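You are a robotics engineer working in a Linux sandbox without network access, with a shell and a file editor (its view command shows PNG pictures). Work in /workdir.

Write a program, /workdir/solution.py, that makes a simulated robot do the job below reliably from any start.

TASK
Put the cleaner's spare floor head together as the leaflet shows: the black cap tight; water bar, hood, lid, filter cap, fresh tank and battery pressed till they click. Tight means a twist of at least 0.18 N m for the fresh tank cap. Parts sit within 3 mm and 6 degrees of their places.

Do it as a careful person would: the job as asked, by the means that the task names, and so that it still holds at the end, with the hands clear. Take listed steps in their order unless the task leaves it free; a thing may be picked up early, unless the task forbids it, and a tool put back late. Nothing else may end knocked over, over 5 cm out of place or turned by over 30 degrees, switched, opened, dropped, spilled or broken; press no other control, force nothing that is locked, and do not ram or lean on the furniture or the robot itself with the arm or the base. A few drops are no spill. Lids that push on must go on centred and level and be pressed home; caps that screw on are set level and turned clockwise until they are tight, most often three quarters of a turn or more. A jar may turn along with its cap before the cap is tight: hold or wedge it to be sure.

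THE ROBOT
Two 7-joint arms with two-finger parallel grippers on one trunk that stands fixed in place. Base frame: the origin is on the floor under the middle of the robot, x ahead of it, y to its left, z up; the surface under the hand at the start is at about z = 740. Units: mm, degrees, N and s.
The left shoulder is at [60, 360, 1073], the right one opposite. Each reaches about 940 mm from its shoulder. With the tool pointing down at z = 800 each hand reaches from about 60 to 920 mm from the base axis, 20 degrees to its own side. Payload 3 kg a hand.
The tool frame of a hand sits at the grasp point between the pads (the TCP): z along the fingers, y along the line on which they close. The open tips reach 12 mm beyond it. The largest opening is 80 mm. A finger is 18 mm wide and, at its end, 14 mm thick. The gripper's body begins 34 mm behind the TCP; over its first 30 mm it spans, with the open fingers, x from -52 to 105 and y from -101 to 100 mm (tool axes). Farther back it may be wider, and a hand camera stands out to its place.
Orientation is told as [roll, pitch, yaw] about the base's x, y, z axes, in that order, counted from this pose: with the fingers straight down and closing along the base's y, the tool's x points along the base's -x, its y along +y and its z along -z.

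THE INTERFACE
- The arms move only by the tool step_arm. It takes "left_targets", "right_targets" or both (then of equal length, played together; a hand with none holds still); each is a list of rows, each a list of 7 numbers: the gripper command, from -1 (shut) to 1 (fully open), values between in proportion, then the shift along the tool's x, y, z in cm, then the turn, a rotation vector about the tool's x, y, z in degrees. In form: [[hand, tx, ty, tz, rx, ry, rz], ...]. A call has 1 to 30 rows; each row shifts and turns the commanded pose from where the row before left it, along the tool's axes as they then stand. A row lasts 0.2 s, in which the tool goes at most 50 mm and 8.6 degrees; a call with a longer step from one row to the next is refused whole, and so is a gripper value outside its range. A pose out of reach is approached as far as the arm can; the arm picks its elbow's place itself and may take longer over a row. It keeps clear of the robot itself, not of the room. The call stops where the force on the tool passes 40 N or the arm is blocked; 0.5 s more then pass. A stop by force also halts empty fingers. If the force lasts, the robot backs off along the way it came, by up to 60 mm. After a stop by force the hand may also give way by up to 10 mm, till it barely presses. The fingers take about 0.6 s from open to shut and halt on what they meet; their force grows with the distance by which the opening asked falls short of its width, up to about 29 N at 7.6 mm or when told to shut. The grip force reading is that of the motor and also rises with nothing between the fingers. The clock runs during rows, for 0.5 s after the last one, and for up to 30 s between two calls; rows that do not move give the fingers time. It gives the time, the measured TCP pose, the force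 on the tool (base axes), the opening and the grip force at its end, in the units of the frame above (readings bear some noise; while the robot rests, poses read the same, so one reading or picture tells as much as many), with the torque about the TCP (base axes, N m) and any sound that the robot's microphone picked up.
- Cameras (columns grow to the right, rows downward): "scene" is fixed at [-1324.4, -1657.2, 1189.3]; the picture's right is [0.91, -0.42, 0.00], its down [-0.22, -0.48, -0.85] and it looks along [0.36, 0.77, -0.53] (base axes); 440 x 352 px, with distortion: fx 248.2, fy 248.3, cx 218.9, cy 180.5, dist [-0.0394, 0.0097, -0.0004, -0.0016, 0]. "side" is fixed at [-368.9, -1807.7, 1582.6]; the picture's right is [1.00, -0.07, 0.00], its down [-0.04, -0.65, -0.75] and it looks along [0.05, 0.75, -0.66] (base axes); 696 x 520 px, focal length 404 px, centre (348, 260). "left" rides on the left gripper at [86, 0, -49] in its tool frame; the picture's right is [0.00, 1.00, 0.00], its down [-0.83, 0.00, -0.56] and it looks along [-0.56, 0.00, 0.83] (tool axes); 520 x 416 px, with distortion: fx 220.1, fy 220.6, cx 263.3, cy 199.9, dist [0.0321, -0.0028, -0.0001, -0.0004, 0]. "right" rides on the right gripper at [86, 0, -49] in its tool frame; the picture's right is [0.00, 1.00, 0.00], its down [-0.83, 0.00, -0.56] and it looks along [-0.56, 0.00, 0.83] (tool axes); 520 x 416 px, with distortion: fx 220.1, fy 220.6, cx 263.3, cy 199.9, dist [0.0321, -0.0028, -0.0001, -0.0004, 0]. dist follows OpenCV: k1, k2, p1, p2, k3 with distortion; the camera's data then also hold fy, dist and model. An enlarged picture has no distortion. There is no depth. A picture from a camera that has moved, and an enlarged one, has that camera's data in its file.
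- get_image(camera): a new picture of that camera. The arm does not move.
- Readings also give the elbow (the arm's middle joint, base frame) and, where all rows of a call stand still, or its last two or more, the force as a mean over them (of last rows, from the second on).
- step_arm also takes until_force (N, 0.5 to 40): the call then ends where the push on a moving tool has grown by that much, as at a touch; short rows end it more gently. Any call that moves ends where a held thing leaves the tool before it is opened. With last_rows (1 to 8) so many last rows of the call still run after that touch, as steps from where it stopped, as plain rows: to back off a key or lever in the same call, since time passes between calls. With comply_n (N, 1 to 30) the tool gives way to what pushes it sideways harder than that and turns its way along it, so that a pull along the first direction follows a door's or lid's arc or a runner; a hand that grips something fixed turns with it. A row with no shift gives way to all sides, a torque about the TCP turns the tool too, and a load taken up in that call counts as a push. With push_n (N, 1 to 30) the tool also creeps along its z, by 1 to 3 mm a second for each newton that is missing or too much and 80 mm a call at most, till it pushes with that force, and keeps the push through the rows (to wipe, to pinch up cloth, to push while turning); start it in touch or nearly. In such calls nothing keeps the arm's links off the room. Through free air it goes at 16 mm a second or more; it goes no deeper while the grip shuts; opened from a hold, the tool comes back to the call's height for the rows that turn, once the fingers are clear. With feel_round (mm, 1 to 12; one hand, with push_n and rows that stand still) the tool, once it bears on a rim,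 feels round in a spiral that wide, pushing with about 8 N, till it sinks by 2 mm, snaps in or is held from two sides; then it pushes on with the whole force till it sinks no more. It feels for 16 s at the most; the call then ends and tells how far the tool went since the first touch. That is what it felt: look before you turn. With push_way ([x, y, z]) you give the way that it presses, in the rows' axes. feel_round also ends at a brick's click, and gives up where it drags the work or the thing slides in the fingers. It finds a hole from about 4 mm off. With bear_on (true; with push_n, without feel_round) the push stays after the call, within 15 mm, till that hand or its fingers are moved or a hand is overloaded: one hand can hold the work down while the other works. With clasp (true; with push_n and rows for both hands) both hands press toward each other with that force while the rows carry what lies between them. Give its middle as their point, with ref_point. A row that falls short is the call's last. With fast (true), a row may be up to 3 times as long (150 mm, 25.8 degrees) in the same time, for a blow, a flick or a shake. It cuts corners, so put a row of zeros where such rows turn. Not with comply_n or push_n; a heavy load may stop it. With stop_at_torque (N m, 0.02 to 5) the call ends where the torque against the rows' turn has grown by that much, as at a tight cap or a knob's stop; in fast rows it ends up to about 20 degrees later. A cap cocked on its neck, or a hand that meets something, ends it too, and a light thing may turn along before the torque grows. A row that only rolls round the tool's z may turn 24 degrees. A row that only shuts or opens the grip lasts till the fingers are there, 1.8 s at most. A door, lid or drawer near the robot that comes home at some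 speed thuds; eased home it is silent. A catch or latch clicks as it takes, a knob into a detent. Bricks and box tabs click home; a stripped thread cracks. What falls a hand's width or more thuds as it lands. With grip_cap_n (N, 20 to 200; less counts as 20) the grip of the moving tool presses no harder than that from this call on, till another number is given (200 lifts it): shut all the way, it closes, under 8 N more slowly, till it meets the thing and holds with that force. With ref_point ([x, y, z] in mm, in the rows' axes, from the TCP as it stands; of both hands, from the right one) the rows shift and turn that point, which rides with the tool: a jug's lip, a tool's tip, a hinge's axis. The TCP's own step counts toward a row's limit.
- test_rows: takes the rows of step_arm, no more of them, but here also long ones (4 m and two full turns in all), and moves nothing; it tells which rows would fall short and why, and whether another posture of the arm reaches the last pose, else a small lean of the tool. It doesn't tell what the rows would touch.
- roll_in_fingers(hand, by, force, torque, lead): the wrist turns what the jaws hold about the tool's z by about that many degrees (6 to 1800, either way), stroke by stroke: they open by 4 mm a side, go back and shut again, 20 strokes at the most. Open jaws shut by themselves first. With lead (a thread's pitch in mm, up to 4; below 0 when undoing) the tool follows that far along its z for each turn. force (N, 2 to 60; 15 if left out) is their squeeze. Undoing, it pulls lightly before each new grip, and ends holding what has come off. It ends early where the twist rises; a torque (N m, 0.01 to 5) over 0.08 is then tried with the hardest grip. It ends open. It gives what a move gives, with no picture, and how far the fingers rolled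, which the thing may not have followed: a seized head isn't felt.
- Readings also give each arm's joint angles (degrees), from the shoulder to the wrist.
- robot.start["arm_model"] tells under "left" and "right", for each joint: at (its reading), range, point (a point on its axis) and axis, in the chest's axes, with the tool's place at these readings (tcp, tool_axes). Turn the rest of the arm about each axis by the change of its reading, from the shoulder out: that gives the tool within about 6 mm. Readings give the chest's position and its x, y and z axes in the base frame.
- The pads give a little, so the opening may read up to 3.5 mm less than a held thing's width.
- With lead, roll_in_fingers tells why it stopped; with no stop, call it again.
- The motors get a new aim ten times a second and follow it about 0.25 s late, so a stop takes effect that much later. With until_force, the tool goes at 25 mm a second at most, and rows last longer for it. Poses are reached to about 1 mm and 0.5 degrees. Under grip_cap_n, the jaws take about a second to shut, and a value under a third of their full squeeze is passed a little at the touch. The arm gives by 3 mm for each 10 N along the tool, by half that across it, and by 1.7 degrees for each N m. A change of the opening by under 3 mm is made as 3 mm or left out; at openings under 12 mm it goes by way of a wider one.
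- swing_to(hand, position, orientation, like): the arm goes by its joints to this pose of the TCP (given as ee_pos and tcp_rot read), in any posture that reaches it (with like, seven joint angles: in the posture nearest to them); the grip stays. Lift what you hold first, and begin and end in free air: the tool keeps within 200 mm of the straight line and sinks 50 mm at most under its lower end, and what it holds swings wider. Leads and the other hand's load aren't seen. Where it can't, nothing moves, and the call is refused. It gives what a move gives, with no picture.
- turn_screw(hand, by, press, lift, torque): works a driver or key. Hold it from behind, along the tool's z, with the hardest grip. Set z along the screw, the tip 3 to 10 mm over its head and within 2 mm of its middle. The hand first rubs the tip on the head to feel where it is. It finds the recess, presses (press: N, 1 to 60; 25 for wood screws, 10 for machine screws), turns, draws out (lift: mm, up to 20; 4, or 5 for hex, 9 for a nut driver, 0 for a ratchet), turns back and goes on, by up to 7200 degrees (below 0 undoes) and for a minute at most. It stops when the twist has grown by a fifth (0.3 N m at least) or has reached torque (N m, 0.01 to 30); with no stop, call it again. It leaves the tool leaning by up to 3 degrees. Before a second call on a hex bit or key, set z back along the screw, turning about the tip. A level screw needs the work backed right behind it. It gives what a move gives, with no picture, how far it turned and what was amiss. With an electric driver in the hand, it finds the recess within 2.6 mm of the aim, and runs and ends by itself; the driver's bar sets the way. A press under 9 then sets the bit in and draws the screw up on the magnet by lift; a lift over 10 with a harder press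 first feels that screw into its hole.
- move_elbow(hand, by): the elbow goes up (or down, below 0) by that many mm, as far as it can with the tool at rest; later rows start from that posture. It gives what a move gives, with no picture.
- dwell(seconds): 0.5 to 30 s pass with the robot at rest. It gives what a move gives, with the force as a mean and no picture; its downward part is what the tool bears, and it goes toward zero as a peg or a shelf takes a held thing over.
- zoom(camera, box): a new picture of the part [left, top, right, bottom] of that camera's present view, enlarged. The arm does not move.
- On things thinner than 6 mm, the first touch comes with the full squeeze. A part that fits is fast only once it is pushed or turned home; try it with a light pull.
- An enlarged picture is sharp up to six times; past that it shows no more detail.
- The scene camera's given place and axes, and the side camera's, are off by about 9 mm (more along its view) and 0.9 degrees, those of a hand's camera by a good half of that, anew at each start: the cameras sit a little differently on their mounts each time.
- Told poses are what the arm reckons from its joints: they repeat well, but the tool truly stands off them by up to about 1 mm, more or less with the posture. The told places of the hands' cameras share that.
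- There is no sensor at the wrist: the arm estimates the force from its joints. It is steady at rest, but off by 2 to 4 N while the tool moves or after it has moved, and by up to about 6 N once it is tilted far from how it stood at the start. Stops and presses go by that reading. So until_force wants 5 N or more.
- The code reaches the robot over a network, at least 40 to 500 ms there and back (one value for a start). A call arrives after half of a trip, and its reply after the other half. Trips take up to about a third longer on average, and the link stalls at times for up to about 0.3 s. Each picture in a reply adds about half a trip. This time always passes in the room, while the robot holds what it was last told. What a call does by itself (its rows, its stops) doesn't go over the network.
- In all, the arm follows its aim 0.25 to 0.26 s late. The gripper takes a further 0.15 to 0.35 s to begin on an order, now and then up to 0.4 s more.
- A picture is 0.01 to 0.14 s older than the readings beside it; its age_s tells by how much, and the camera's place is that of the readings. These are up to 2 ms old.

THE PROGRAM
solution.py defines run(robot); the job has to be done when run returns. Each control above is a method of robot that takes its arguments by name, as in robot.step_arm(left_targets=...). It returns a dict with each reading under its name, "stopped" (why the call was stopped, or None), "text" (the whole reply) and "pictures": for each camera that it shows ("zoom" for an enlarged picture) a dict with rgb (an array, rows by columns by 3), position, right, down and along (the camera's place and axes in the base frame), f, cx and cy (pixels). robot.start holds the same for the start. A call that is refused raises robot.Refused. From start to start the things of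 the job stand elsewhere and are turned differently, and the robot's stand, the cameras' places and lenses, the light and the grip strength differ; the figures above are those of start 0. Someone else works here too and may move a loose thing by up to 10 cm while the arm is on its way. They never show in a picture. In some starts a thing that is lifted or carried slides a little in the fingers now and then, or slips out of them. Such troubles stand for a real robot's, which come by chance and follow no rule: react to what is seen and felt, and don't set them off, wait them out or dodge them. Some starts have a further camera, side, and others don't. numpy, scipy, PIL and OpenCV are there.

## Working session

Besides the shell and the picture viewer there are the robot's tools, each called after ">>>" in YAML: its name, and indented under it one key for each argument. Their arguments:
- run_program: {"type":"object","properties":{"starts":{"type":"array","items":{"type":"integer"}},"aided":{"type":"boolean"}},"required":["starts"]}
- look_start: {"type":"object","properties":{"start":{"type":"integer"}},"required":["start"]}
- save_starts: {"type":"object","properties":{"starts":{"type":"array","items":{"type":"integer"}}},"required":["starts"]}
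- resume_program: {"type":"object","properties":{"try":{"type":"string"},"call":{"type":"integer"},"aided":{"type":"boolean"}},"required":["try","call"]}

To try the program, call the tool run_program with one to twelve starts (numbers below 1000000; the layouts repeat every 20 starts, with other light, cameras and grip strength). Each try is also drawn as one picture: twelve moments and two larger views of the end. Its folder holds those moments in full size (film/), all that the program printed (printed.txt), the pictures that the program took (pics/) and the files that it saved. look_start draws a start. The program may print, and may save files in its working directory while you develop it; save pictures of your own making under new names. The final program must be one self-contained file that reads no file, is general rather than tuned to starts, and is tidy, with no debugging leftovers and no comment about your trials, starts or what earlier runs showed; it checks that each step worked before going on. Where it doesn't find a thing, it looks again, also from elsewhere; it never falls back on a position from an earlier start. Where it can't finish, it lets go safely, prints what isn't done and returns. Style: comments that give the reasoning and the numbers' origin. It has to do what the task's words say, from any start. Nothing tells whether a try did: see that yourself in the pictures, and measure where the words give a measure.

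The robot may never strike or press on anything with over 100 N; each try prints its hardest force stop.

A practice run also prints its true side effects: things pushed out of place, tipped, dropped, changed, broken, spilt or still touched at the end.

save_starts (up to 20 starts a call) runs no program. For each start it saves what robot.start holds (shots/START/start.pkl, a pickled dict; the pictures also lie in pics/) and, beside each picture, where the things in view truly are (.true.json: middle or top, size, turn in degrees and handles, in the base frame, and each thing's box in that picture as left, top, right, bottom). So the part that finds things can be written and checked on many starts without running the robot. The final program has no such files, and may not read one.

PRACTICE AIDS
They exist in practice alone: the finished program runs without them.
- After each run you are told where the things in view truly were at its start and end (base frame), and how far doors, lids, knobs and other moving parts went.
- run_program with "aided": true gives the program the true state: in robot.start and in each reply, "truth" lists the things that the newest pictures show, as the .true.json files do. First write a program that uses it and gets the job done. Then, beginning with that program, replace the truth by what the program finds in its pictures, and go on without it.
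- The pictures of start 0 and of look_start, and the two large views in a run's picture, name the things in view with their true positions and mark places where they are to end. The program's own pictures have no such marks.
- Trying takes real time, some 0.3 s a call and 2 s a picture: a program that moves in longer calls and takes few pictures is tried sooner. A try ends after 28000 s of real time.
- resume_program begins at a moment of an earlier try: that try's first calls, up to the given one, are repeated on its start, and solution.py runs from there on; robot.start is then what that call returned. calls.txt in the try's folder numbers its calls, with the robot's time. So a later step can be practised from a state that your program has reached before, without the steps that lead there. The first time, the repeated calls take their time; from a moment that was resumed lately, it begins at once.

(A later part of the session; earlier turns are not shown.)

```bash
cd /workdir && sed -n 1,620p solution.py
```

```text
"""Assemble the cleaner's spare floor head.

Every thing of the job has a small solid model. The hand cameras find the things by matching the models'
edges and colours, and the same models tell where the hand has room. Each part is sighted from close by,
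gripped, measured in the fingers together with its seat, lowered until it touches, and then proved: by
its click, by the twist that it bears, or by another look. What goes wrong is looked at and tried again.

Units are mm, degrees and N. A pose is a 4 x 4 matrix, in the base frame unless said otherwise.
"""
import re
from contextlib import suppress
from dataclasses import dataclass, replace
from functools import cached_property

import cv2
import numpy as np
from numpy.linalg import inv, norm
from scipy.spatial import cKDTree
from scipy.spatial.transform import Rotation

# ---------------------------------------------------------------------------------------------- geometry

TABLE = 740.0                       # height of the work top, from the task
TRAY = 4.0                          # a tray's floor lies this much higher
UP = np.array([0, 0, 1.0])
LEVEL = np.eye(3)
DOWN = np.diag([-1.0, 1, -1])       # the tool's axes with the fingers straight down
CORNERS = np.array([[i, j, k] for i in (0, 1) for j in (0, 1) for k in (0, 1)])


def turn(axes, degrees):
    return Rotation.from_euler(axes, degrees, degrees=True).as_matrix()


def spin(vector):
    """Rotation matrix of a rotation vector in degrees."""
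    return cv2.Rodrigues(np.radians(np.asarray(vector, float)))[0]


def rotvec(rotation):
    return Rotation.from_matrix(rotation).as_rotvec(degrees=True)


def unit(v):
    return v / np.maximum(norm(v, axis=-1, keepdims=True), 1e-9)


def swing(a, b):
    """The shortest rotation, as a vector, that takes the direction a to b."""
    across = np.cross(a, b)
    return unit(across) * np.degrees(np.arctan2(norm(across), np.dot(a, b)))


def pose(position=(0, 0, 0), rotation=LEVEL):
    matrix = np.eye(4)
    matrix[:3, :3], matrix[:3, 3] = rotation, position
    return matrix


def nudge(step):
    """The pose of a shift (step[:3]) and a rotation vector (step[3:6])."""
    return pose(step[:3], spin(step[3:6]))


def shifted(place, by):
    return pose(place[:3, 3] + by, place[:3, :3])


def lifted(place, height):
    return shifted(place, UP * height)


def apply(place, points):
    return np.asarray(points, float) @ place[:3, :3].T + place[:3, 3]


def distance(a, b):
    return norm(a[:3, 3] - b[:3, 3])


def angle(a, b):
    return norm(rotvec(a[:3, :3].T @ b[:3, :3]))


# ------------------------------------------------------------------------------------------------ shapes

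class Solid:
    """A skin stretched over a stack of closed rings. Its colours are those of the first end, each band
    and the last end; the colour 'mark' is a print, which gives edges but no surface."""

    def __init__(self, rings, colour, closed=(True, True)):
        self.rings, self.closed = np.array(rings, float), closed
        self.colours = colour if isinstance(colour, list) else [colour] * (len(rings) + 1)

    def at(self, position=(0, 0, 0), rotation=LEVEL):
        rings = self.rings @ rotation.T + position
        return Solid(rings if np.linalg.det(rotation) > 0 else rings[:, ::-1], self.colours, self.closed)

    def normals(self):
        """Outward normals: of the first end, of each band's facets, and of the last end."""
        rings, onward = self.rings, np.roll(self.rings, -1, 1)
        bands = unit(np.cross(onward[:-1] - rings[1:], onward[1:] - rings[:-1]))
        first, last = (unit(np.cross(rings[k], onward[k]).sum(0)) for k in (0, -1))
        return -first, bands, last

    def edges(self):
        """Each edge's two ends, the normals of the two faces that meet in it, and its colour."""
        rings, (first, bands, last) = self.rings, self.normals()
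        # An open end stands on a level surface or lies in one.
        ends = [np.broadcast_to(n if closed else UP, bands[:1].shape) for n, closed in zip((first, last), self.closed)]
        faces = np.concatenate([ends[0], bands, ends[1]])
        pairs = ((rings, rings[:-1]), (np.roll(rings, -1, 1), rings[1:]),
                 (faces[:-1], np.roll(bands, 1, 1)), (faces[1:], bands))
        colours = np.repeat(self.colours[1:] + self.colours[1:-1], rings.shape[1])
        return [np.concatenate(pair).reshape(-1, 3) for pair in pairs] + [colours]

    def patches(self, step):
        """Points about a step apart over each band and closed end, with their normals and colours."""
        rings, onward, (first, bands, last) = self.rings, np.roll(self.rings, -1, 1), self.normals()
        sides = norm(onward - rings, axis=2)
        for k, normals in enumerate(bands):
            counts = (sides[k:k + 2].max(0) / step).astype(int) + 1
            facet = np.repeat(np.arange(len(counts)), counts)
            along = np.concatenate([(np.arange(n) + .5) / n for n in counts])[:, None]
            low, high = (rings[i, facet] * (1 - along) + onward[i, facet] * along for i in (k, k + 1))
            rows = int(norm(rings[k + 1] - rings[k], axis=1).max() / step) + 1
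            points = np.concatenate([low + (high - low) * (i + .5) / rows for i in range(rows)])
            yield points, np.tile(normals[facet], (rows, 1)), np.full(len(points), self.colours[k + 1])
        for k, normal in ((0, first), (-1, last)):
            if self.closed[k]:
                longest = unit((onward[k] - rings[k])[sides[k].argmax()])
                basis = np.array([longest, np.cross(normal, longest)])
                flat = (rings[k] - rings[k, 0]) @ basis.T
                counts = (np.ptp(flat, axis=0) / step).astype(int) + 1
                cell, inside = np.ptp(flat, axis=0) / counts, np.zeros(counts[::-1], np.uint8)
                cv2.fillPoly(inside, [np.round(((flat - flat.min(0)) / cell - .5) * 16).astype(np.int32)], 1, shift=4)
                points = rings[k, 0] + (flat.min(0) + (np.argwhere(inside)[:, ::-1] + .5) * cell) @ basis
                yield points, np.tile(normal, (len(points), 1)), np.full(len(points), self.colours[k])


OPEN = (False, False)


def lathe(profile, colour, closed=(True, True)):
    """A body of revolution about z, from (radius, height) pairs."""
    around = np.arange(32) * np.pi / 16
    return Solid([np.c_[r * np.cos(around), r * np.sin(around), np.full(32, z)] for r, z in profile], colour, closed)


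def block(half_x, half_y, radius, profile, colour, closed=(True, True)):
    """A block with rounded corners, from (inset, height) pairs."""
    rings, around = [], np.linspace(0, np.pi / 2, 6)
    for inset, z in profile:
        r = max(radius - inset, .2)
        corner = np.c_[half_x - inset - r + r * np.cos(around), half_y - inset - r + r * np.sin(around)]
        rings.append(np.c_[np.vstack([corner, corner[::-1] * [-1, 1], -corner, corner[::-1] * [1, -1]]), np.full(24, z)])
    return Solid(rings, colour, closed)


def prism(section, x0, x1, colour):
    return Solid([[(x, y, z) for y, z in section] for x in (x0, x1)], colour)


def box(x0, x1, y0, y1, z0, z1, colour):
    return prism([(y0, z0), (y1, z0), (y1, z1), (y0, z1)], x0, x1, colour)


def axled(half_profile, colours):
    """A body of revolution about x that is alike at both ends."""
    profile = [(r, -x) for r, x in half_profile[::-1]] + half_profile
    return lathe(profile, colours[:0:-1] + colours).at(rotation=np.array([[0, 0, 1.0], [1, 0, 0], [0, 1, 0]]))


def fork(x0, x1, y0, y1, top, y, half, floor):
    """A wall of the chassis with a flared slot for an axle."""
    return prism([(y0, 8), (y1, 8), (y1, top), (y + half + 3, top), (y + half, top - 5), (y + half, floor),
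                  (y - half, floor), (y - half, top - 5), (y - half - 3, top), (y0, top)], x0, x1, 'slate')


def bay(half_x, half_y, radius, top, wall, colour):
    """A flared rim on the chassis' deck."""
    return block(half_x, half_y, radius, [(0, 22), (0, top), (.4 * wall, top), (wall, top - wall), (wall, 22)], colour, OPEN)


def mirrored(*solids):
    return [*solids, *(solid.at(rotation=np.diag([-1.0, 1, 1])) for solid in solids)]


class Model:
    """A thing's solids as points: one each mm along the edges, and one each step over the skin."""

    def __init__(self, solids, step=1.2):
        self.solids, self.step = solids, step
        starts, ends, lefts, rights, colours = map(np.concatenate, zip(*(solid.edges() for solid in solids)))
        lengths = norm(ends - starts, axis=1)
        run = np.cumsum(lengths)
        stations = np.arange(.5, run[-1])
        i = np.searchsorted(run, stations)
        self.tangent = unit(ends - starts)[i]
        self.edge = ends[i] - self.tangent * (run[i] - stations)[:, None]
        self.left, self.right, self.edge_colour = lefts[i], rights[i], colours[i]
        self.sharp = (self.left * self.right).sum(1) < .9       # gentler folds show only as an outline
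        self.printed = self.edge_colour == 'mark'
        self.group = abs(self.tangent).argmax(1) + 3 * self.printed
        patches = [patch for solid in solids if solid.colours[0] != 'mark' for patch in solid.patches(step)]
        self.skin, self.normal, self.colour = map(np.concatenate, zip(*patches))
        self.low, self.high = self.skin.min(0), self.skin.max(0)
        self.middle, self.size = (self.low + self.high) / 2, self.high - self.low
        main = solids[0].colours[-1]
        self.bold = main if main in ('orange', 'red', 'green', 'blue', 'yellow') else None


# Dimensions as measured on the things. A part's origin is the middle of its underside (of a wheel or a
# roller: of its axle), with z up as it is fitted. The chassis' origin lies on the table under its middle;
# its x points to the bay marked DIRTY and its y to the rear.
MODELS = dict(
    chassis=Model([
        block(136, 84, 6, [(0, 8), (0, 21), (1, 22)], 'slate').at((0, 8, 0)),
        box(-4, 4, -122, -75.2, 8, 42, 'slate'),
        *mirrored(
            fork(124.3, 132.1, -130, -58, 52, -102, 5.5, 20), box(132.1, 135.7, -130, -58, 8, 52, 'teal'),
            fork(4, 11.8, -122, -75.2, 42, -102, 5.5, 20),
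            bay(52.8, 6.8, 3, 32, 2, 'slate').at((68, -67, 0)),
            lathe([(8, 22), (8, 34), (5.7, 34), (4.2, 32.5), (4.2, 22)], 'blue', OPEN).at((100, -38, 0)),
            *(solid.at((92, 0, 0)) for solid in mirrored(
                fork(9.1, 17, 91.2, 130, 32, 116, 4.5, 18.5), box(17, 19.9, 91.2, 130, 8, 32, 'slate')))),
        bay(31.7, 51.7, 5.2, 40, 3, 'teal').at((92, 32, 0)),
        bay(29.7, 51.7, 5.2, 40, 3, 'teal').at((-92, 32, 0)),
        bay(25.5, 33.5, 5.1, 36, 3, 'teal').at((0, 14, 0)),
        block(25, 15, 8, [(0, 22), (0, 31.5), (3, 34.5)], 'slate').at((0, 72, 0)),
        lathe([(16, 34.5), (16, 76), (12.9, 76), (11.9, 75), (11.9, 34.5)], 'steel', OPEN).at((0, 72, 0))], 1.5),
    leaflet=Model([box(-212, 212, 0, 1, 0, 300, 'paper').at((0, 0, 3), turn('x', -30)),
                   box(-212, 212, 2, 190, 0, 2, 'paper')], 3),
    wheel=Model([axled([(22.2, 6.6), (20.7, 8.1), (15.1, 8.1), (15.1, 8.2), (4, 8.2), (4, 14), (3, 15)],
                       ['tyre'] * 3 + ['hub'] * 2 + ['steel'] * 3)]),
    roller=Model([axled([(23, 50), (21, 52), (21, 53), (5, 53), (5, 62)], ['fleece'] * 2 + ['teal'] * 2 + ['steel'] * 2)]),
    comb=Model([box(-50, 50, -4, 4, 0, 28, 'orange'),
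                *(box(x - 1.1, x + 1.1, -4, 4, 20, 28, 'mark') for x in np.linspace(-45.7, 45.7, 18))]),
    bar=Model([block(115, 7.1, 2.9, [(0, 10.7), (0, 23.2), (.8, 24)], 'blue'),
               *mirrored(lathe([(3.8, 0), (3.8, 10.7)], 'blue').at((100, 0, 0))),
               *(lathe([(1.4, 24), (1.4, 24.1)], 'mark').at((x, 0, 0)) for x in range(-90, 91, 20))]),
    hood=Model([prism([(-40, 0), (39.5, 0), (39.5, 16.3), (30, 19.7), (15, 21.9), (0, 22.7), (-15, 21.9),
                       (-30, 19.7), (-40, 16.3)], -139.5, 139.5, 'teal'),
                block(22, 10, 4, [(0, 22.7), (0, 36), (2, 38)], 'grey'),
                box(-136.5, 136.5, -36.3, -27.1, 19.4, 20.4, 'white'), box(-136.5, 136.5, -41.3, -40, 1, 14.3, 'white')]),
    dirty=Model([block(28, 48, 4.4, [(0, 0), (0, 78), (1.8, 78), (1.8, 4)], 'smoke'),
                 block(28.2, 48.2, 4.4, [(0, 67.6), (0, 73.9)], 'smoke', OPEN)]),
    basket=Model([block(24.3, 44.2, 4, [(0, 0), (0, 23.5), (3, 23.5), (3, 3.8)], 'yellow'),
                  lathe([(4.9, 3.8), (4.9, 64), (2.9, 66)], 'yellow')]),
    float=Model([lathe([(5.6, 0), (16, 0), (16, 23), (15, 24), (7.6, 24), (5.6, 22), (5.6, 0)], 'red', OPEN)]),
    lid=Model([block(25.8, 45, 3, [(0, 0), (0, 6)], 'lid'), block(28, 48, 5, [(0, 6), (0, 13.8), (.9, 14.7)], 'lid'),
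               lathe([(20.9, 14.7), (20.9, 25.3), (19.6, 27), (19.2, 27), (17.9, 25.7), (17.9, 14.7)], 'lid', OPEN)]),
    foam=Model([lathe([(17.3, 0), (17.3, 20.8), (16.1, 22)], 'green')]),
    nipped_foam=Model([lathe([(17.3, 0), (17.3, 20.8), (16.1, 22)], 'green').at(rotation=np.diag([1, .88, 1]))]),
    filter_cap=Model([lathe([(24.85, 0), (24.85, 26), (23.85, 27)], 'white'),
                      *(lathe([(r + 1.6, 27), (r + 1.6, 27.1), (r, 27.1), (r, 27)], 'mark', OPEN)
                        for r in (4.2, 9.2, 14.2, 19.2))]),
    fresh=Model([block(25.7, 47.6, 7, [(0, 0), (0, 23.7)], 'base'),
                 block(25.7, 47.6, 7, [(0, 23.7), (0, 66.9), (3.1, 70)], 'milk', (False, True)),
                 lathe([(16.8, 70), (16.8, 87.2), (14.1, 87.2), (14.1, 70.1)], 'milk', OPEN).at((0, -23, 0))]),
    sieve=Model([lathe([(13.5, 0), (13.5, 15), (16.55, 15), (16.55, 23), (12.8, 23), (11.8, 22), (11.8, 2)],
                       ['mesh'] * 2 + ['blue'] * 6)]),
    cap=Model([lathe([(21, 0), (21, 25.5), (20.5, 26)], 'black')]),
    battery=Model([block(22.1, 30.1, 4.5, [(0, 0), (0, 40)], 'base'),
                   block(22.1, 30.1, 4.5, [(0, 40), (0, 46.1), (1.9, 48)], 'grey', (False, True)),
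                   *(box(-9.9, 9.9, y - 2.8, y + 2.8, 48, 48.3, 'teal') for y in (-19, 19))]))


def hand_boxes(opening):
    """The hand as boxes in the tool frame, (low, high) along x, y and z: each finger from its tip back,
    the body, its plug, the camera and the wrist. From the task's figures and the fingers' own outline."""
    finger = [(-8.8, 8.8, 0, 14.3, -6.5, 12), (-9.5, 9.5, 7.5, 19, -12, -6.5),
              (-10, 10, 10, 22, -17, -12), (-10.5, 10.5, 12.5, 25, -34, -17)]
    half = opening / 2
    boxes = [(x0, x1, y0 + half, y1 + half, z0, z1) for x0, x1, y0, y1, z0, z1 in finger]
    boxes += [(x0, x1, -y1, -y0, z0, z1) for x0, x1, y0, y1, z0, z1 in boxes]
    boxes += [(-23, 23, -102, 102, -55, -34), (-31, 31, -102, 102, -110, -55), (-52, -29, -18, 18, -83, -45),
              (23, 115, -16, 16, -90, -45), (-55, 55, -55, 55, -260, -100)]
    return np.array(boxes, float).reshape(-1, 3, 2)


def corners(boxes):
    return boxes[..., [0, 1, 2], CORNERS]


def gap_to_points(tool, opening, points, enough=10):
    """How near the hand comes to the points (below 0: how far they reach into it), up to enough."""
< truncated lines 288-360 >
...ture
            gain = 1 + r * (k1 + r * (k2 + r * k3))
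            x, y = x * gain + 2 * p1 * x * y + p2 * (r + 2 * x * x), y * gain + p1 * (r + 2 * y * y) + 2 * p2 * x * y
        return np.stack([x, y], -1) * self.focus + self.centre

    def inside(self, pixels, margin=0):
        return ((pixels >= margin) & (pixels <= self.size - 1 - margin)).all(-1)

    def is_free(self, pixels):
        column, row = pixels.round().astype(int).T
        return self.free[row, column] > 0

    def blank(self, points):
        """Leave out what the hull of the points hides."""
        points = points[self.local(points)[:, 2] > 1]
        if len(points):
            cv2.fillConvexPoly(self.free, cv2.convexHull(self.project(points).round().astype(np.int32)), 0)

    @cached_property
    def smooth(self):
        return cv2.GaussianBlur(self.rgb.astype(np.float32), (0, 0), .7)

    @cached_property
    def contrast(self):
        """What edges are sought in: log brightness and two log colour ratios, with dark grain damped."""
        return np.log(self.smooth + 20) @ np.float32([[.33, 1.2, 0], [.34, -1.2, -1.2], [.33, 0, 1.2]])

    @cached_property
    def tones(self):
        return np.log(self.smooth + 8) @ np.float32([[1 / 3, 1, 0], [1 / 3, -1, 1], [1 / 3, 0, -1]])

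    def colour_cast(self):
        """How far the commonest tint near that of wood is off it, found by mean shift."""
        tints, mode = self.tones[self.free > 0][:, 1:], WOOD + .04
        for width in (.1, .08, .06, .05, .04, .04, .04):
            weights = np.exp(-((tints - mode) ** 2).sum(1) / 2 / width ** 2)
            mode = np.average(tints, 0, weights * (tints.sum(1) > mode.sum() - .15) + 1e-12)   # the trays are paler
        return mode - WOOD

    def tint_along(self, tint):
        """Each pixel's tint along a given one, and across it."""
        a, b = unit(np.array(tint))
        tints = self.tones[..., 1:] - self.cast
        return tints @ [a, b], tints @ [b, -a]

    @cached_property
    def ground(self):
        """How well each pixel passes for wood or tray, plus a little for anything else."""
        along, across = self.tint_along(WOOD)
        return .05 + np.exp(-(((along - np.clip(along, .15, .5)) / .04) ** 2 + (across / .045) ** 2
                              + ((self.tones[..., 0] - 4.65) / .5) ** 2) / 2)

    @remembered
    def likeness(self, colour):
        """From 0 to 1 for each pixel: how much better it passes for this colour than for the ground."""
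        brightness, *tint = COLOURS[colour]
        strength, darker = norm(tint), self.tones[..., 0] - brightness
        if strength < .2:
            miss = (((self.tones[..., 1:] - self.cast - tint) / .05) ** 2).sum(-1) + (darker / .35) ** 2
        else:
            # Gloss pales a strong colour, but pale orange would be wood.
            along, across = self.tint_along(tint)
            allowed = np.clip(along, strength * (.8 if colour == 'orange' else .45), 2 * strength)
            miss = ((along - allowed) / .06) ** 2 + (across / (.04 + .12 * abs(along))) ** 2 + (darker / .8) ** 2
        like = np.exp(-miss / 2)
        return (like / (like + self.ground)).astype(np.float32)

    def depth_map(self, points, cell):
        """The distance to the nearest of the points, in square cells of so many pixels."""
        pixels = self.project(points)
        seen = self.inside(pixels)
        column, row = (pixels[seen] / cell).astype(int).T
        width, height = (self.size / cell).astype(int) + 1
        nearest = np.full(width * height, 1e4, np.float32)
        np.minimum.at(nearest, row * width + column, norm(points[seen] - self.eye, axis=1).astype(np.float32))
        return nearest.reshape(height, width)

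    def cover(self, points):
        """A depth map, in cells of 2 pixels, of a sparse cloud whose points are spread to 2.5 mm."""
        points = points[self.local(points)[:, 2] > 20]
        spread = 2.5 * self.focus[0] / self.local(points)[:, 2] / 2
        spread = np.ceil(1.3 ** np.ceil(np.log(spread) / np.log(1.3))).astype(int)     # a few sizes do
        nearest = self.depth_map(points[:0], 2)
        for size in np.unique(spread):
            nearest = np.minimum(nearest, cv2.erode(self.depth_map(points[spread == size], 2), np.ones((size, size), np.uint8)))
        return nearest

    def visible_edges(self, model, place, cover=None):
        """The model's edge points, about 4 pixels apart, that nothing hides: itself, the cover or the hand."""
        points, sight = apply(place, model.edge), apply(inv(place), self.eye) - model.edge
        pixels, ranges, sight = self.project(points), norm(sight, axis=1), unit(sight)
        left, right = (model.left * sight).sum(1), (model.right * sight).sum(1)
        i = np.flatnonzero(np.where(model.sharp, np.maximum(left, right) > .03, left * right < 0)
                           & self.inside(pixels, 3) & (abs((model.tangent * sight).sum(1)) < .95))
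        if not len(i):
            return i
        scale = self.focus[0] / max(np.percentile(self.local(points[i])[:, 2], 10), 20)
        i, cell = i[::max(1, int(4 / scale))], 1.25 * model.step * scale
        own = cv2.dilate(self.depth_map(apply(place, model.skin - .4 * model.normal), cell),
                         cv2.getStructuringElement(cv2.MORPH_CROSS, (3, 3)))
        seen = self.is_free(pixels[i]) & (ranges[i] < own[tuple((pixels[i, ::-1] / cell).astype(int).T)] + 1)
        if cover is not None:
            seen &= ranges[i] < cover[tuple((pixels[i, ::-1] / 2).astype(int).T)] + 6
        return i[seen]

    def find_edges(self, points, tangents, reach, keep=10):
        """Search across each model edge, so many mm either way, for the strongest edges of the picture.
        Gives the direction of search in space, the finds' offsets and strengths, and the mm in a pixel."""
        pixels = self.project(points)
        slope = np.stack([self.project(points + step) - pixels for step in np.eye(3) * .1], -1) * 10
        along = unit(np.einsum('nij,nj->ni', slope, tangents))
        across = along[:, ::-1] * [1, -1]
        direction = np.einsum('ni,nij->nj', across, slope)
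        grain = 1 / norm(direction, axis=1)
        half = max(int(np.ceil(reach / np.median(grain))), 2) + 2
        steps = np.arange(-half, half + 1)
        line = pixels[:, None] + across[:, None] * steps[:, None]
        profile = sum(cv2.remap(self.contrast, (line + along[:, None] * side).astype(np.float32), None,
                                cv2.INTER_LINEAR, borderMode=cv2.BORDER_REPLICATE) for side in (-1.5, 0, 1.5)) / 3
        rise = norm(profile[:, 2:] - profile[:, :-2], axis=2)
        before, peak, after = rise[:, :-2], rise[:, 1:-1], rise[:, 2:]
        # A step of 6 % counts half; beyond that, contrast tells little more.
        strength = np.where((peak > before) & (peak >= after), peak ** 2 / (peak ** 2 + .06 ** 2), 0)
        offset = (steps[2:-2] + .5 * (before - after) / np.minimum(before - 2 * peak + after, -1e-6)) * grain[:, None]
        strength, offset = (np.pad(x, ((0, 0), (0, keep))) for x in (strength, np.where(strength > 0, offset, 0)))
        best = np.argsort(-strength, 1)[:, :keep]
        return unit(direction), np.take_along_axis(offset, best, 1), np.take_along_axis(strength, best, 1), grain


def balanced(groups):
    """Weights by which a thing's few end edges count nearly as much as its many long ones."""
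    weights = (np.bincount(groups)[groups] + 3.0) ** -.75
    return weights / weights.sum()


def agreement(slopes, offsets, strengths, weights, reach, tolerance):
    """A quick function that tells, for many trial moves at once, the share of edges that they meet."""
    some = slice(None, None, len(slopes) // 600 + 1)
    slopes, weights = slopes[some], weights[some] / weights[some].sum()
    grid = np.arange(-reach - tolerance, reach + tolerance, tolerance / 3)
    table = (strengths[some, :, None] * np.exp(-((offsets[some, :, None] - grid) / tolerance) ** 2 / 2)).max(1)

    def share(moves):
        cells = np.clip(((moves @ slopes.T - grid[0]) * 3 / tolerance + .5).astype(int), 0, len(grid) - 1)
        return table[np.arange(len(slopes)), cells] @ weights
    return share


def best_move(share, spread):
    """A random search, ever narrower about the best trials, with a slight liking for small moves."""
    def score(moves):
        return share(moves) - .004 * ((moves / spread) ** 2).sum(-1)
    random = np.random.default_rng(0)
    moves = random.normal(size=(3000, 6)) * spread * random.uniform(.2, 1.5, (3000, 1))
    moves = moves[np.argsort(-score(moves))[:24]]
    for width in (.4, .25, .15, .08):
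        trials = moves[:, None] + random.normal(size=(24, 60, 6)) * spread * width * np.linspace(0, 1.5, 60)[:, None]
        moves = trials[np.arange(24), score(trials).argmax(1)]
    return moves[score(moves).argmax()]


def refine(slopes, offsets, strengths, grain, spread, expected, widths):
    """Least squares with soft matches, over narrowing widths. Gives the move and how well each edge is met."""
    move, prior = np.zeros(len(spread)), np.diag(1 / np.square(spread))
    for width in widths:
        variance = width ** 2 + (grain / 2) ** 2
        match = strengths * np.exp(-(offsets - (slopes @ move)[:, None]) ** 2 / (2 * variance[:, None]))
        total = match.sum(1)
        # An edge may have no match at all (0.15); neighbours along an edge err together (0.1).
        weight = .1 * total / (total + .15) / variance
        target = (match * offsets).sum(1) / np.maximum(total, 1e-12)
        move = np.linalg.solve((slopes.T * weight) @ slopes + prior, slopes.T @ (weight * target) + prior @ expected)
    return move, match.max(1)


def model_edges(view, model, place, cover, reach):
    """find_edges for a model. Also gives the points, and their groups for weighing."""
    i = view.visible_edges(model, place, cover)
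    if len(i) < 8:
        return None
    points, sight = apply(place, model.edge[i]), apply(inv(place), view.eye) - model.edge[i]
    direction, offsets, strengths, grain = view.find_edges(points, model.tangent[i] @ place[:3, :3].T, reach)
    outline = (((model.left[i] * sight).sum(1) > 0) != ((model.right[i] * sight).sum(1) > 0)) & ~model.printed[i]
    if model.bold:
        # A bold colour has to end at the outline: that tells a comb's end from its teeth.
        outward = np.sign(((model.left[i] + model.right[i]) @ place[:3, :3].T * direction).sum(1))
        step = (outward * np.maximum(2.5 * grain, 1))[:, None]
        inner, outer = (sample(view.likeness(model.bold), view.project(points[:, None] + direction[:, None] * at[..., None]))
                        for at in (offsets - step, offsets + step))
        coloured = outline & (model.edge_colour[i] == model.bold)
        strengths[coloured] *= np.clip(.25 + 1.5 * (inner - outer), .2, 1)[coloured]
    return points, direction, offsets, strengths, grain, model.group[i] + 6 * outline


def fit(things, views, spread, reach, fine, hiding=None, frame=None):
    """Lay things, (model, pose) pairs that move as one, on the pictures' edges.

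    spread is how far they may be off (x, y, z and turns about them, in the given frame), reach how far
    edges are sought, fine the last matching width, and hiding a cloud of what may stand before them.
    Gives the move, to be put before their poses, and the share of edges met: about a half to three
    quarters for a thing that is there, a quarter or less by chance."""
    model, place = things[0]
    frame = pose(apply(place, model.middle)) if frame is None else frame
    # A seventh unknown lets the model grow by its own error, a quarter mm, which would else read as depth.
    spread, moved, move = np.r_[spread, .25 / norm(model.size)], np.zeros(7), np.eye(4)
    covers = [None if hiding is None else view.cover(hiding) for view in views]
    tolerance = max(reach / 8, 1.5 * fine)
    for stage, span in enumerate((reach, 2.5 * tolerance, 3 * fine)):
        rows = []
        for view, cover in zip(views, covers):
            for model, place in things:
                found = model_edges(view, model, move @ place, cover, span)
                if found:
                    points, direction, *finds = found
                    turning = np.radians(np.cross(points - frame[:3, 3], direction))
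                    growing = ((points - apply(move @ place, model.middle)) * direction).sum(1)
                    rows.append((np.c_[direction @ frame[:3, :3], turning @ frame[:3, :3], growing], *finds))
        if not rows:
            return move, 0.0
        slopes, offsets, strengths, grain, groups = map(np.concatenate, zip(*rows))
        if stage == 0:
            step = best_move(agreement(slopes[:, :6], offsets, strengths, balanced(groups), reach, tolerance), spread[:6])
        else:
            step, met = refine(slopes, offsets, strengths, grain, spread, -moved, np.linspace(span / 3, fine, 4))
        moved[:6] += step[:6]
        move = frame @ nudge(step) @ inv(frame) @ move
    return move, met @ balanced(groups)


def colour_match(model, place, views, region=True):
    """From 0 to 1: how well the pictures show the model's colours, over a region of its skin.
    Small patches count by the root of their area, so that a stripe or a band matters."""
    some = np.flatnonzero(np.broadcast_to(region, len(model.skin)))
    some = some[::len(some) // 700 + 1]
    points, normals, sums = apply(place, model.skin[some]), model.normal[some] @ place[:3, :3].T, {}
    for view in views:
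        pixels, facing = view.project(points), (unit(view.eye - points) * normals).sum(1)
        i = np.flatnonzero(view.inside(pixels, 1) & (facing > 0))
        if len(i):
            cell = 2.5 * view.focus[0] / max(view.local(points[i])[:, 2].mean(), 20)
            nearest = view.depth_map(apply(place, model.skin), cell)[tuple((pixels[i, ::-1] / cell).astype(int).T)]
            i = i[(norm(points[i] - view.eye, axis=1) < nearest + 5) & view.is_free(pixels[i])]
        for colour in set(model.colour[some[i]]):
            j = i[model.colour[some[i]] == colour]
            like = view.likeness(colour)[tuple(pixels[j, ::-1].round().astype(int).T)]
            sums[colour] = sums.get(colour, 0) + np.array([like @ facing[j], facing[j].sum()])
    return sum(like / area ** .5 for like, area in sums.values()) / (sum(area ** .5 for _, area in sums.values()) + 1e-9)


class Sweep:
    """Pictures from above, laid onto level planes over a stretch of the table. What truly lies in a plane
    falls on the same cells in all of them, so a model can be slid over the stack to find its like."""
    CELL, PLANES_APART = 3.0, 6.0

    def __init__(self, views, low, high):
        self.views, self.low = views, np.array(low, float)
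        self.xy = np.stack(np.meshgrid(*(np.arange(a, b, self.CELL) for a, b in zip(low, high)), indexing='ij'), -1)
        self.shape, self.known = self.xy.shape[:2], {}

    @remembered
    def grain(self, colour):
```

```bash
cd /workdir && sed -n 286,362p solution.py
```

```text
def gap_to_points(tool, opening, points, enough=10):
    """How near the hand comes to the points (below 0: how far they reach into it), up to enough."""
    boxes, gap = hand_boxes(opening), enough
    lowest = apply(tool, corners(boxes))[..., 2].min()
    local = apply(inv(tool), points[points[:, 2] > lowest - enough])
    local = local[((local > boxes[:, :, 0].min(0) - enough) & (local < boxes[:, :, 1].max(0) + enough)).all(1)]
    for bounds in boxes:
        near = local[(local[:, 2] > bounds[2, 0] - enough) & (local[:, 2] < bounds[2, 1] + enough)]
        if len(near):
            out = np.maximum(bounds[:, 0] - near, near - bounds[:, 1])
            gap = min(gap, np.where(out.max(1) > 0, norm(np.maximum(out, 0), axis=1), out.max(1)).min())
    return gap


def clearance(tool, opening, points):
    """The hand's least distance from the points and the trays' floor, here and on its way straight up."""
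    gap = apply(tool, corners(hand_boxes(opening)))[..., 2].min() - TABLE - TRAY
    for height in (0, 30, 70):
        if gap > 0:
            gap = min(gap, gap_to_points(lifted(tool, height), opening, points))
    return gap


# ------------------------------------------------------------------------------------------------ vision

# A colour is (brightness, red over green, green over blue), all as logarithms, so that shade changes
# only the first. The wooden top fills most of a view and so gives each camera's colour cast.
WOOD = np.array([.26, .37])
COLOURS = dict(
    slate=(4.1, 0, -.02), steel=(4.4, .02, .01), lid=(4.2, .02, 0), black=(3.7, .02, 0), base=(3.8, .01, 0),
    tyre=(4.55, .03, .02), mesh=(4.2, .03, 0), grey=(4.8, -.01, -.01), smoke=(4.65, .01, .05),
    white=(5.1, .02, .04), hub=(5.0, .03, .04), fleece=(5.1, 0, .03), milk=(5.1, .02, -.03), paper=(5.0, .03, .07),
    teal=(4.3, -.7, 0), blue=(4.5, -.37, -.39), orange=(4.3, .6, .6), yellow=(4.4, .17, .9), red=(4.55, .9, .11),
    green=(4.55, -.65, .49))


def remembered(method):
    """Keeps a method's results in its object's dictionary 'known'."""
    def recall(self, *arguments):
        if (method, arguments) not in self.known:
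            self.known[method, arguments] = method(self, *arguments)
        return self.known[method, arguments]
    return recall


def sample(image, pixels):
    return cv2.remap(image, np.asarray(pixels, np.float32), None, cv2.INTER_LINEAR)


class View:
    """A picture, with its camera's pose and lens."""

    def __init__(self, picture, place=None, cast=(0, 0)):
        self.rgb, self.pose, self.cast = picture['rgb'], place, cast
        self.focus = np.array([picture['f'], picture.get('fy', picture['f'])])
        self.centre = np.array([picture['cx'], picture['cy']])
        self.distortion = picture.get('dist', [0] * 5)
        self.size = np.array(self.rgb.shape[1::-1])
        self.free = np.ones(self.rgb.shape[:2], np.uint8)       # 0 where the hand is in the way
        self.known = {}

    @property
    def eye(self):
        return self.pose[:3, 3]

    def local(self, points):
        return (np.asarray(points, float) - self.eye) @ self.pose[:3, :3]

    def project(self, points):
        local = self.local(points)
        depth = np.maximum(local[..., 2], 1e-3)
        x, y = local[..., 0] / depth, local[..., 1] / depth
        k1, k2, p1, p2, k3 = self.distortion
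        if k1:
            r = np.minimum(x * x + y * y, 4)        # the lens polynomial holds only near the picture
            gain = 1 + r * (k1 + r * (k2 + r * k3))
            x, y = x * gain + 2 * p1 * x * y + p2 * (r + 2 * x * x), y * gain + p1 * (r + 2 * y * y) + 2 * p2 * x * y
```

```bash
cd /workdir && sed -n 620,1010p solution.py
```

```text
    def grain(self, colour):
        """Each view's edges as complex numbers of twice their angle, so that dark-light and light-dark are
        alike. Given a colour, only its outline counts, and no pattern within."""
        grains = []
        for view in self.views:
            image = .5 * view.likeness(colour) if colour else view.contrast
            dx, dy = (np.atleast_3d(cv2.Sobel(image, -1, *order, scale=.25)) for order in ((1, 0), (0, 1)))
            edges = ((dx + 1j * dy) ** 2).sum(-1)
            edges /= abs(edges) + .1 ** 2
            blur = max(.6, 1.3 * view.focus[0] / (view.eye[2] - TABLE))
            grains.append(cv2.GaussianBlur(np.dstack([edges.real, edges.imag]).astype(np.float32), (0, 0), blur))
        return grains

    @remembered
    def plane(self, level):
        """Each view's pixels for the cells of a plane, and its say there: the steeper, the more."""
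        points = np.dstack([self.xy, np.full(self.shape, TABLE + level * self.PLANES_APART)])
        pixels = [view.project(points).astype(np.float32) for view in self.views]
        says = [sample(view.free.astype(np.float32), at) * (unit(view.eye - points)[..., 2] ** 4).astype(np.float32)
                for view, at in zip(self.views, pixels)]
        return pixels, says / (sum(says) + .05)

    @remembered
    def edges(self, level, colour):
        total = 0
        for grain, pixels, say in zip(self.grain(colour), *self.plane(level)):
            edges = sample(grain, pixels) @ np.complex64([1, 1j])
            normal = np.sqrt(edges)
            x, y = (d[..., 0] * normal.real + d[..., 1] * normal.imag for d in np.gradient(pixels, axis=(0, 1)))
            total = total + say * abs(edges) * (x + 1j * y) ** 2 / (x * x + y * y + 1e-9)
        return total

    @remembered
    def likeness(self, level, colour):
        return sum(say * sample(view.likeness(colour), pixels) for view, pixels, say in zip(self.views, *self.plane(level)))

    def cells(self, points):
        return ((points[:, :2] - self.low) / self.CELL).round().astype(np.int32)

    def scan(self, model, rest, floor, yaws):
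        """Slide the model, resting so at this height, over all cells in each yaw of a range. Gives the
        best score for each cell, and a function for the pose that goes with it."""
        skin = model.skin @ rest.T
        foot = np.r_[(skin.min(0) + skin.max(0))[:2] / 2, skin[:, 2].min() - floor]
        skin, edge, tangent = skin - foot, model.edge @ rest.T - foot, model.tangent @ rest.T
        radius = norm(skin[:, :2], axis=1).max()

        # Of what shows from above, 90 edge points and 50 of the skin stand for the model.
        def column(points):
            return tuple((points[:, :2] / 2 + radius / 2 + 2).round().astype(int).T)
        top = np.zeros((int(radius) + 6,) * 2)
        np.maximum.at(top, column(skin), skin[:, 2])
        left, right = model.left @ rest[2], model.right @ rest[2]
        lines = np.flatnonzero(np.where(model.sharp, np.maximum(left, right) > .3, (left > 0) != (right > 0))
                               & ~model.printed & (abs(tangent[:, 2]) < .6) & (edge[:, 2] < floor + 130)
                               & (edge[:, 2] > cv2.erode(top, np.ones((3, 3)))[column(edge)] - 1))
        lines = lines[np.searchsorted(np.cumsum(balanced(model.group[lines])), np.linspace(.005, .995, 90))]
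        faces = np.flatnonzero((model.normal @ rest[2] > .3) & (skin[:, 2] > top[column(skin)] - 3 - model.step)
                               & (skin[:, 2] < floor + 130))
        faces = np.random.default_rng(0).choice(faces, 50)
        margin, padded = int(radius / self.CELL) + 2, {}

        def under(point, layer, colour):
            level = round((point[2] - TABLE) / self.PLANES_APART)
            key = layer, level, colour
            if key not in padded:
                padded[key] = np.pad(layer(level, colour), margin)
            i, j = (point[:2] / self.CELL).round().astype(int) + margin
            return padded[key][i:i + self.shape[0], j:j + self.shape[1]]
        best, best_yaw = np.full(self.shape, -1.0), np.zeros(self.shape)
        step = np.clip(230 / radius, 2, 12)        # the model's rim moves 4 mm from one yaw to the next
        for yaw in np.linspace(*yaws, int(np.ptp(yaws) / step) + 1, endpoint=False):
            turned = turn('z', yaw).T
            normals = (-(tangent[lines] @ turned @ [1, -1j, 0]) ** 2).astype(np.complex64)
            edges = np.max([sum(under(point, self.edges, c) * n for point, n in zip(edge[lines] @ turned, normals)).real
                            for c in {None, model.bold}], 0)
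            colours = sum(under(point, self.likeness, c) for point, c in zip(skin[faces] @ turned, model.colour[faces]))
            score = edges / len(lines) * (colours / len(faces) + .2)
            best_yaw[score > best], best = yaw, np.maximum(best, score)
        return best, lambda i, j: pose([*self.xy[i, j], 0], turn('z', best_yaw[i, j])) @ pose(-foot, rest)


# The hand camera in the tool frame as the task gives it, and the ends of the straight edges of a finger
# that it sees, with the fingers shut.
MOUNT = pose((86, 0, -49), turn('xyz', [-34.23, 0, 90]))
FINGER_EDGES = np.array([
    [(6.8, 2.1, 11), (8.1, 11.9, 10.4)], [(9.3, 9.2, 9), (9.55, 9.15, -4)], [(7.5, 7.75, -6.4), (-8, 7.75, -6.4)],
    [(-8.05, 2, -5.9), (-8.1, 6.5, -6)], [(9.35, 14.2, 7.5), (9.45, 14.2, -4.5)], [(9.55, 15.5, -6.35), (10.85, 23.5, -20.3)],
    [(-8.25, 7.75, -6.45), (-9, 12.95, -15.45)], [(11.05, 25, -23), (11.05, 25.05, -29)]])


def find_mount(shots):
    """Where the camera truly sits on the hand, from (view, opening) pairs that show the fingers. It may be
    some 6 mm and 0.6 degrees off its given place, far more than the seats allow. Also gives the share met."""
    def finds(mount, reach):
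        rows = []
        for view, opening in shots:
            starts, ends = (np.r_[x, x * [1, -1, 1]] for x in (FINGER_EDGES + [0, opening / 2, 0]).transpose(1, 0, 2))
            points = np.concatenate([starts + t * (ends - starts) for t in np.linspace(.05, .95, 10)])
            view.pose = mount
            seen = view.inside(view.project(points), 3)
            direction, *rest = view.find_edges(points[seen], np.tile(unit(ends - starts), (10, 1))[seen], reach, 14)
            direction = direction @ mount[:3, :3]
            rows.append((-np.c_[direction, np.radians(np.cross(view.local(points[seen]), direction))], *rest))
        return [np.concatenate(x) for x in zip(*rows)]
    slopes, offsets, strengths, _ = finds(MOUNT, 22)
    shifts = np.stack(np.meshgrid(*[np.arange(-19.5, 20, 1.5)] * 3), -1).reshape(-1, 3)
    mount = MOUNT @ pose(shifts[agreement(slopes[:, :3], offsets, strengths, np.ones(len(slopes)), 22, 1.0)(shifts).argmax()])
    for reach, widths in ((3, (1.5, 1.2, 1, 1)), (2, (.8, .6, .5, .5)), (1.5, (.5, .4, .3)),
                          (1, (.3, .2, .15)), (1, (.15, .1, .1, .1))):
        given = inv(mount) @ MOUNT
        step, met = refine(*finds(mount, reach), [6] * 3 + [.6] * 3, np.r_[given[:3, 3], rotvec(given[:3, :3])], widths)
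        mount = mount @ nudge(step)
    return mount, met.mean()


# -------------------------------------------------------------------------------------------------- arms

STILL = [0] * 6
GIVE_ALONG, GIVE_ACROSS = .3, .15       # mm that the arm gives for each N, from the task
FOLDED = 255                            # from shoulder to wrist, with the elbow 7 degrees short of its limit


class Trouble(Exception):
    """Something went otherwise than planned. The step is planned anew from what is known now."""


class Dropped(Trouble):
    """The fingers are empty, though they were not opened."""


class Unfinished(Exception):
    """The job cannot be taken further."""


class Rig:
    """The robot, its newest readings, and a count of the catches that are heard to take or to let go."""

    def __init__(self, robot):
        self.robot, self.now, self.clicks = robot, dict(robot.start), 0

    def call(self, control, **arguments):
        try:
            reply = getattr(self.robot, control)(**arguments)
        except self.robot.Refused as refusal:
            raise Trouble(f'a call was refused ({refusal})') from refusal
        self.now.update(reply)
        heard = str(reply.get('heard', ''))
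        self.clicks += len(re.findall('snap|click', heard)) - len(re.findall('pop', heard))
        return reply


class Arm:
    def __init__(self, rig, name):
        self.rig, self.name = rig, name
        model = rig.now['arm_model'][name]
        chest = pose(rig.now['chest position'], np.transpose(rig.now['chest axes']))
        self.home, self.limits = np.array(model['at']), np.array(model['range'])
        self.pivots, self.axes = apply(chest, model['point']), unit(np.array(model['axis']) @ chest[:3, :3].T)
        self.home_tool = chest @ pose(model['tcp'], Rotation.from_matrix(np.transpose(model['tool_axes'])).as_matrix())
        self.shoulder, self.roll_sign = self.pivots[0], np.sign(self.axes[6] @ self.home_tool[:3, 2])
        self.lens, self.mount, self.cast = View(rig.now['pictures'][name]), MOUNT, None
        self.aim, self.opening, self.load = self.pose, 80.0, None

    def read(self, what):
        return np.array(self.rig.now[f'{self.name}_{what}'])

    @property
    def pose(self):
        return pose(self.read('ee_pos'), turn('xyz', self.read('tcp_rot')) @ DOWN)

    def forward(self, joints):
        """The tool's pose at these joint angles, and each joint's pivot and axis."""
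        rotation, offset, pivots, axes = LEVEL, np.zeros(3), [], []
        for pivot, axis, change in zip(self.pivots, self.axes, joints - self.home):
            pivots.append(rotation @ pivot + offset)
            axes.append(rotation @ axis)
            rotation = rotation @ spin(axis * change)
            offset = pivots[-1] - rotation @ pivot
        return pose(offset, rotation) @ self.home_tool, np.array(pivots), np.array(axes)

    def solve(self, tool, joints=None):
        """Joint angles for a pose, elbow up and 5 degrees inside the limits, or None. The robot picks its
        own; these tell what is in reach, and which way round the wrist has to roll."""
        if joints is None:
            joints = self.home.copy()
            wanted, given = ((x[:2, 3] - self.shoulder[:2]) @ [1, 1j] for x in (tool, self.home_tool))
            joints[0] += np.angle(wanted / given, deg=True) * self.axes[0, 2]
            x = self.forward(joints)[0][:3, :3].T @ tool[:3, 0]
            joints[6] += np.degrees(np.arctan2(x[1], x[0])) * self.roll_sign
        joints, (low, high) = np.array(joints, float), self.limits.T + [[5], [-5]]
        ease = np.array([1, 1, .4, 1, .7, 1, 1])        # the joints that swing the elbow are spared
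        for _ in range(30):
            now, pivots, axes = self.forward(joints)
            error = np.r_[tool[:3, 3] - now[:3, 3], 3 * rotvec(tool[:3, :3] @ now[:3, :3].T)]
            if abs(error).max() < .5:
                joints[6] = (joints[6] - low[6]) % 360 + low[6]
                return joints if joints[6] < high[6] else None
            slopes = np.r_[np.radians(np.cross(axes, now[:3, 3] - pivots)).T, 3 * axes.T] * ease
            step = ease * (slopes.T @ np.linalg.solve(slopes @ slopes.T + .05 * np.eye(6), error))
            joints += step * min(1, 20 / abs(step).max())
            joints[:6] = np.clip(joints[:6], low[:6], high[:6])
        return None

    def span(self, tool):
        """How far the wrist is from the shoulder when the tool is at a pose."""
        wrist, shoulder = apply(inv(self.home_tool), self.pivots[5]), apply(inv(tool), self.shoulder)
        return np.hypot(norm(shoulder[:2]) - norm(wrist[:2]), shoulder[2] - wrist[2])

    def unfolded(self, tool, span=FOLDED):
        """The pose, moved outward if it is so near the shoulder that the arm would have to twist for it."""
        for _ in range(6):
            tool = shifted(tool, max(span - self.span(tool), 0) * unit((tool[:3, 3] - self.shoulder) * [1, 1, 0]))
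        return tool

    def send(self, rows, **options):
        """Run rows of (shift in mm, turn). Gives the reason if they were stopped."""
        stopped = None
        for first in range(0, len(rows), 30):
            batch = np.array(rows[first:first + 30], float)
            targets = [[self.opening / 40 - 1, *row] for row in (batch / [10, 10, 10, 1, 1, 1]).tolist()]
            stopped = self.rig.call('step_arm', **{self.name + '_targets': targets}, **options)['stopped']
            for row in batch:
                self.aim = self.aim @ nudge(row)
            self.follow_aim(stopped, options)
            if stopped:
                break
        # Empty jaws run shut, unless they were asked only to nip something soft.
        if self.load and (self.read('grip_width') < 3 or self.read('finger_force') < 1):
            raise Dropped('it slipped from the fingers')
        return stopped

    def follow_aim(self, stopped, options):
        """Rows count from the commanded pose, which is not told. The measured one scatters about it by
        half a mm, so it is reckoned from the rows and only drawn towards the readings."""
        miss = inv(self.aim) @ self.pose
        if 'push_n' in options and not stopped:
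            self.aim = self.pose if 'feel_round' in options else self.aim
            self.aim[2, 3] = self.pose[2, 3] - GIVE_ALONG * self.read('force')[2]
        elif stopped or distance(self.aim, self.pose) > 2 or angle(self.aim, self.pose) > 1.5:
            self.aim = self.pose
        else:
            self.aim = self.aim @ nudge(.3 * np.r_[miss[:3, 3], rotvec(miss[:3, :3])])

    def route(self, *poses, step=35):
        """Poses along the way, at most step mm and 8.3 degrees apart (8.6 are allowed). The way is
        straight from pose to pose, but bends round the shoulder."""
        joints, route = self.read('joint angles'), [poses[0]]
        for start, goal in zip(poses, poses[1:]):
            way, roll = goal[:3, 3] - start[:3, 3], 0
            if angle(start, goal) > 20 or norm(way[:2]) > 100:
                # The wrist has less than a full turn, so the shorter way round is not always open.
                there = self.solve(goal)
                if there is not None:
                    roll, joints = (there[6] - joints[6]) * self.roll_sign, there
            rest = rotvec(start[:3, :3].T @ goal[:3, :3] @ turn('z', -roll))
            least = int(max(norm(way) / step, norm(rest + [0, 0, roll]) / 7.5)) + 1
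            for count in range(least, least + 100):
                leg = [pose(start[:3, 3] + t * way, start[:3, :3] @ spin(rest * t) @ spin([0, 0, roll * t]))
                       for t in np.linspace(0, 1, count + 1)]
                if norm(way[:2]) > 50:
                    leg = [self.unfolded(tool, min(FOLDED, self.span(start), self.span(goal))) for tool in leg]
                if all(angle(a, b) < 8.3 and distance(a, b) <= step for a, b in zip(leg, leg[1:])):
                    break
            route += leg[1:]
        return route

    def go(self, *goals, step=35, **options):
        route = self.route(self.aim, *goals, step=step)
        moves = [inv(a) @ b for a, b in zip(route, route[1:])]
        return self.send([[*move[:3, 3], *rotvec(move[:3, :3])] for move in moves], **options)

    @property
    def askew(self):
        """Its elbow has swung so far out that the arm would soon run into a joint's limit."""
        return abs(self.read('joint angles')[2]) > 60

    def swing_to(self, goal):
        """Go to a pose in free air by the joints, to end with the elbow up."""
        orientation = Rotation.from_matrix(goal[:3, :3] @ DOWN).as_euler('xyz', degrees=True)
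        self.rig.call('swing_to', hand=self.name, position=goal[:3, 3].tolist(), orientation=orientation.tolist(),
                      like=self.solve(goal).tolist())
        self.aim = self.pose

    def settle(self, goal):
        """Go to a pose and make good what is missed sideways. Steps under half a mm are lost in the joints."""
        for _ in range(4):
            self.go(*[goal] * 4)        # the last rows stand still, and let the arm come to rest
            if norm((goal - self.pose)[:2, 3]) < .6:
                break
            self.aim[:2, 3] = self.pose[:2, 3]

    def lower(self, goal, step=5):
        """Go to a pose below, or until something is touched. Gives the height that is left.
        8 N is safely more than the force reading errs by."""
        self.go(goal, step=step, until_force=8)
        return self.pose[2, 3] - goal[2, 3]

    def rise(self, height):
        self.go(lifted(self.aim, height), step=10)

    def grip(self, opening, squeeze=200):
        """Set the jaws. A squeeze of 200 N means all that they have; with less they also shut more slowly."""
        self.opening = float(np.clip(opening, 0, 80))
        if self.send([STILL] * 3, grip_cap_n=squeeze):      # a stop by force halts the fingers too
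            self.send([STILL] * 3)

    def look(self, points=None):
        """A picture from the hand's camera, enlarged about the points if that gains anything."""
        size, place, window = self.lens.size, self.pose @ self.mount, None
        if points is not None:
            self.lens.pose = place
            pixels = np.clip(self.lens.project(points), 0, size)
            share = max(((np.ptp(pixels, axis=0) + 20) / size).max(), .2)
            if share < .85:
                corner = np.clip((pixels.min(0) + pixels.max(0) - share * size) / 2, 0, size - share * size)
                window = [*corner, *(corner + share * size)]
        view = View(self.picture(window), place, self.cast)
        # The fingers and the near face of the body hide what is behind them.
        for bounds in hand_boxes(self.read('grip_width'))[:9] + [-1, 1]:
            view.blank(apply(self.pose, np.clip(corners(bounds), [-99, -75, -45], [99, 75, 99])))
        if self.cast is None:
            self.cast = view.cast = view.colour_cast()
        return view

    def picture(self, window=None):
        if window is None:
            return self.rig.call('get_image', camera=self.name)['pictures'][self.name]
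        return self.rig.call('zoom', camera=self.name, box=[round(x) for x in window])['pictures']['zoom']

    def calibrate(self):
        """Find the camera's place from the fingers, nearly shut and wide open, in the picture's lower half."""
        shots, (width, height) = [], self.lens.size
        for opening, lefts in ((20, [.26]), (80, [0, .52])):
            self.grip(opening)
            for left in lefts:
                window = [left * width, .52 * height, (left + .48) * width, height]
                shots.append((View(self.picture(window)), self.read('grip_width')))
        self.mount, met = find_mount(shots)
        return met > .6


# ------------------------------------------------------------------------------------- parts and leaflet

@dataclass
class Grip:
    tool: np.ndarray        # the tool's pose in the part's frame
    width: float
    gap: float              # room between each pad and the part on the way down
    cost: float
    slant: tuple = (0, 0)   # the hand comes turned so far about its x and z; the jaws then set the part square

    @property
    def span(self):
        """The part's width as the slanted pads meet it."""
        return self.width + abs(np.sin(np.radians(self.slant))) @ [24, 18]


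PADS = 6                    # the pads touch this far beyond the TCP: their ends hold, and the body stays high


SLIGHT, LEANING, ANY_WAY = (0, -15, 15), (0, -15, 15, -30, 30), range(-180, 180, 15)


def grips(contact, across, width, leans=SLIGHT, gap=7, cost=0):
    """Grips that close along an axis of the part on a point, leaning about that line by each angle."""
    closing = dict(x=turn('z', 90), y=LEVEL, z=turn('x', 90))[across]
    return [Grip(pose(contact, closing @ turn('z', yaw) @ DOWN @ turn('y', lean)) @ pose((0, 0, -PADS)), width, gap, cost)
            for lean in leans for yaw in (0, 180)]


def slanted(choice):
    """Grips for a part that stands too close to something for the hand to come square to it."""
    return [replace(grip, slant=(roll, skew), cost=grip.cost + np.hypot(roll, skew) / 5)
            for roll in LEANING for skew in SLIGHT if roll or skew for grip in choice]


ON_SIDE, ON_FLANK, ON_OTHER_FLANK, UPSIDE_DOWN = turn('x', 90), turn('y', 90), turn('y', -90), turn('x', 180)


@dataclass
class Kind:
    name: str
    fold: int = 1           # ways round in which it fits alike; 0 for any
    grips: tuple = ()
    mouth: float = 0        # how far above its place it first meets its seat
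    drops: tuple = (0,)     # heights above its place at which to let go, where the fingers cannot follow it in
    press: tuple = ()       # where fingertips can press it down, and their opening
    latches: bool = False   # it clicks home
    spare: tuple = ()       # grips for shifting it or standing it up
    lies: tuple = ()        # other ways in which it may be found lying
```

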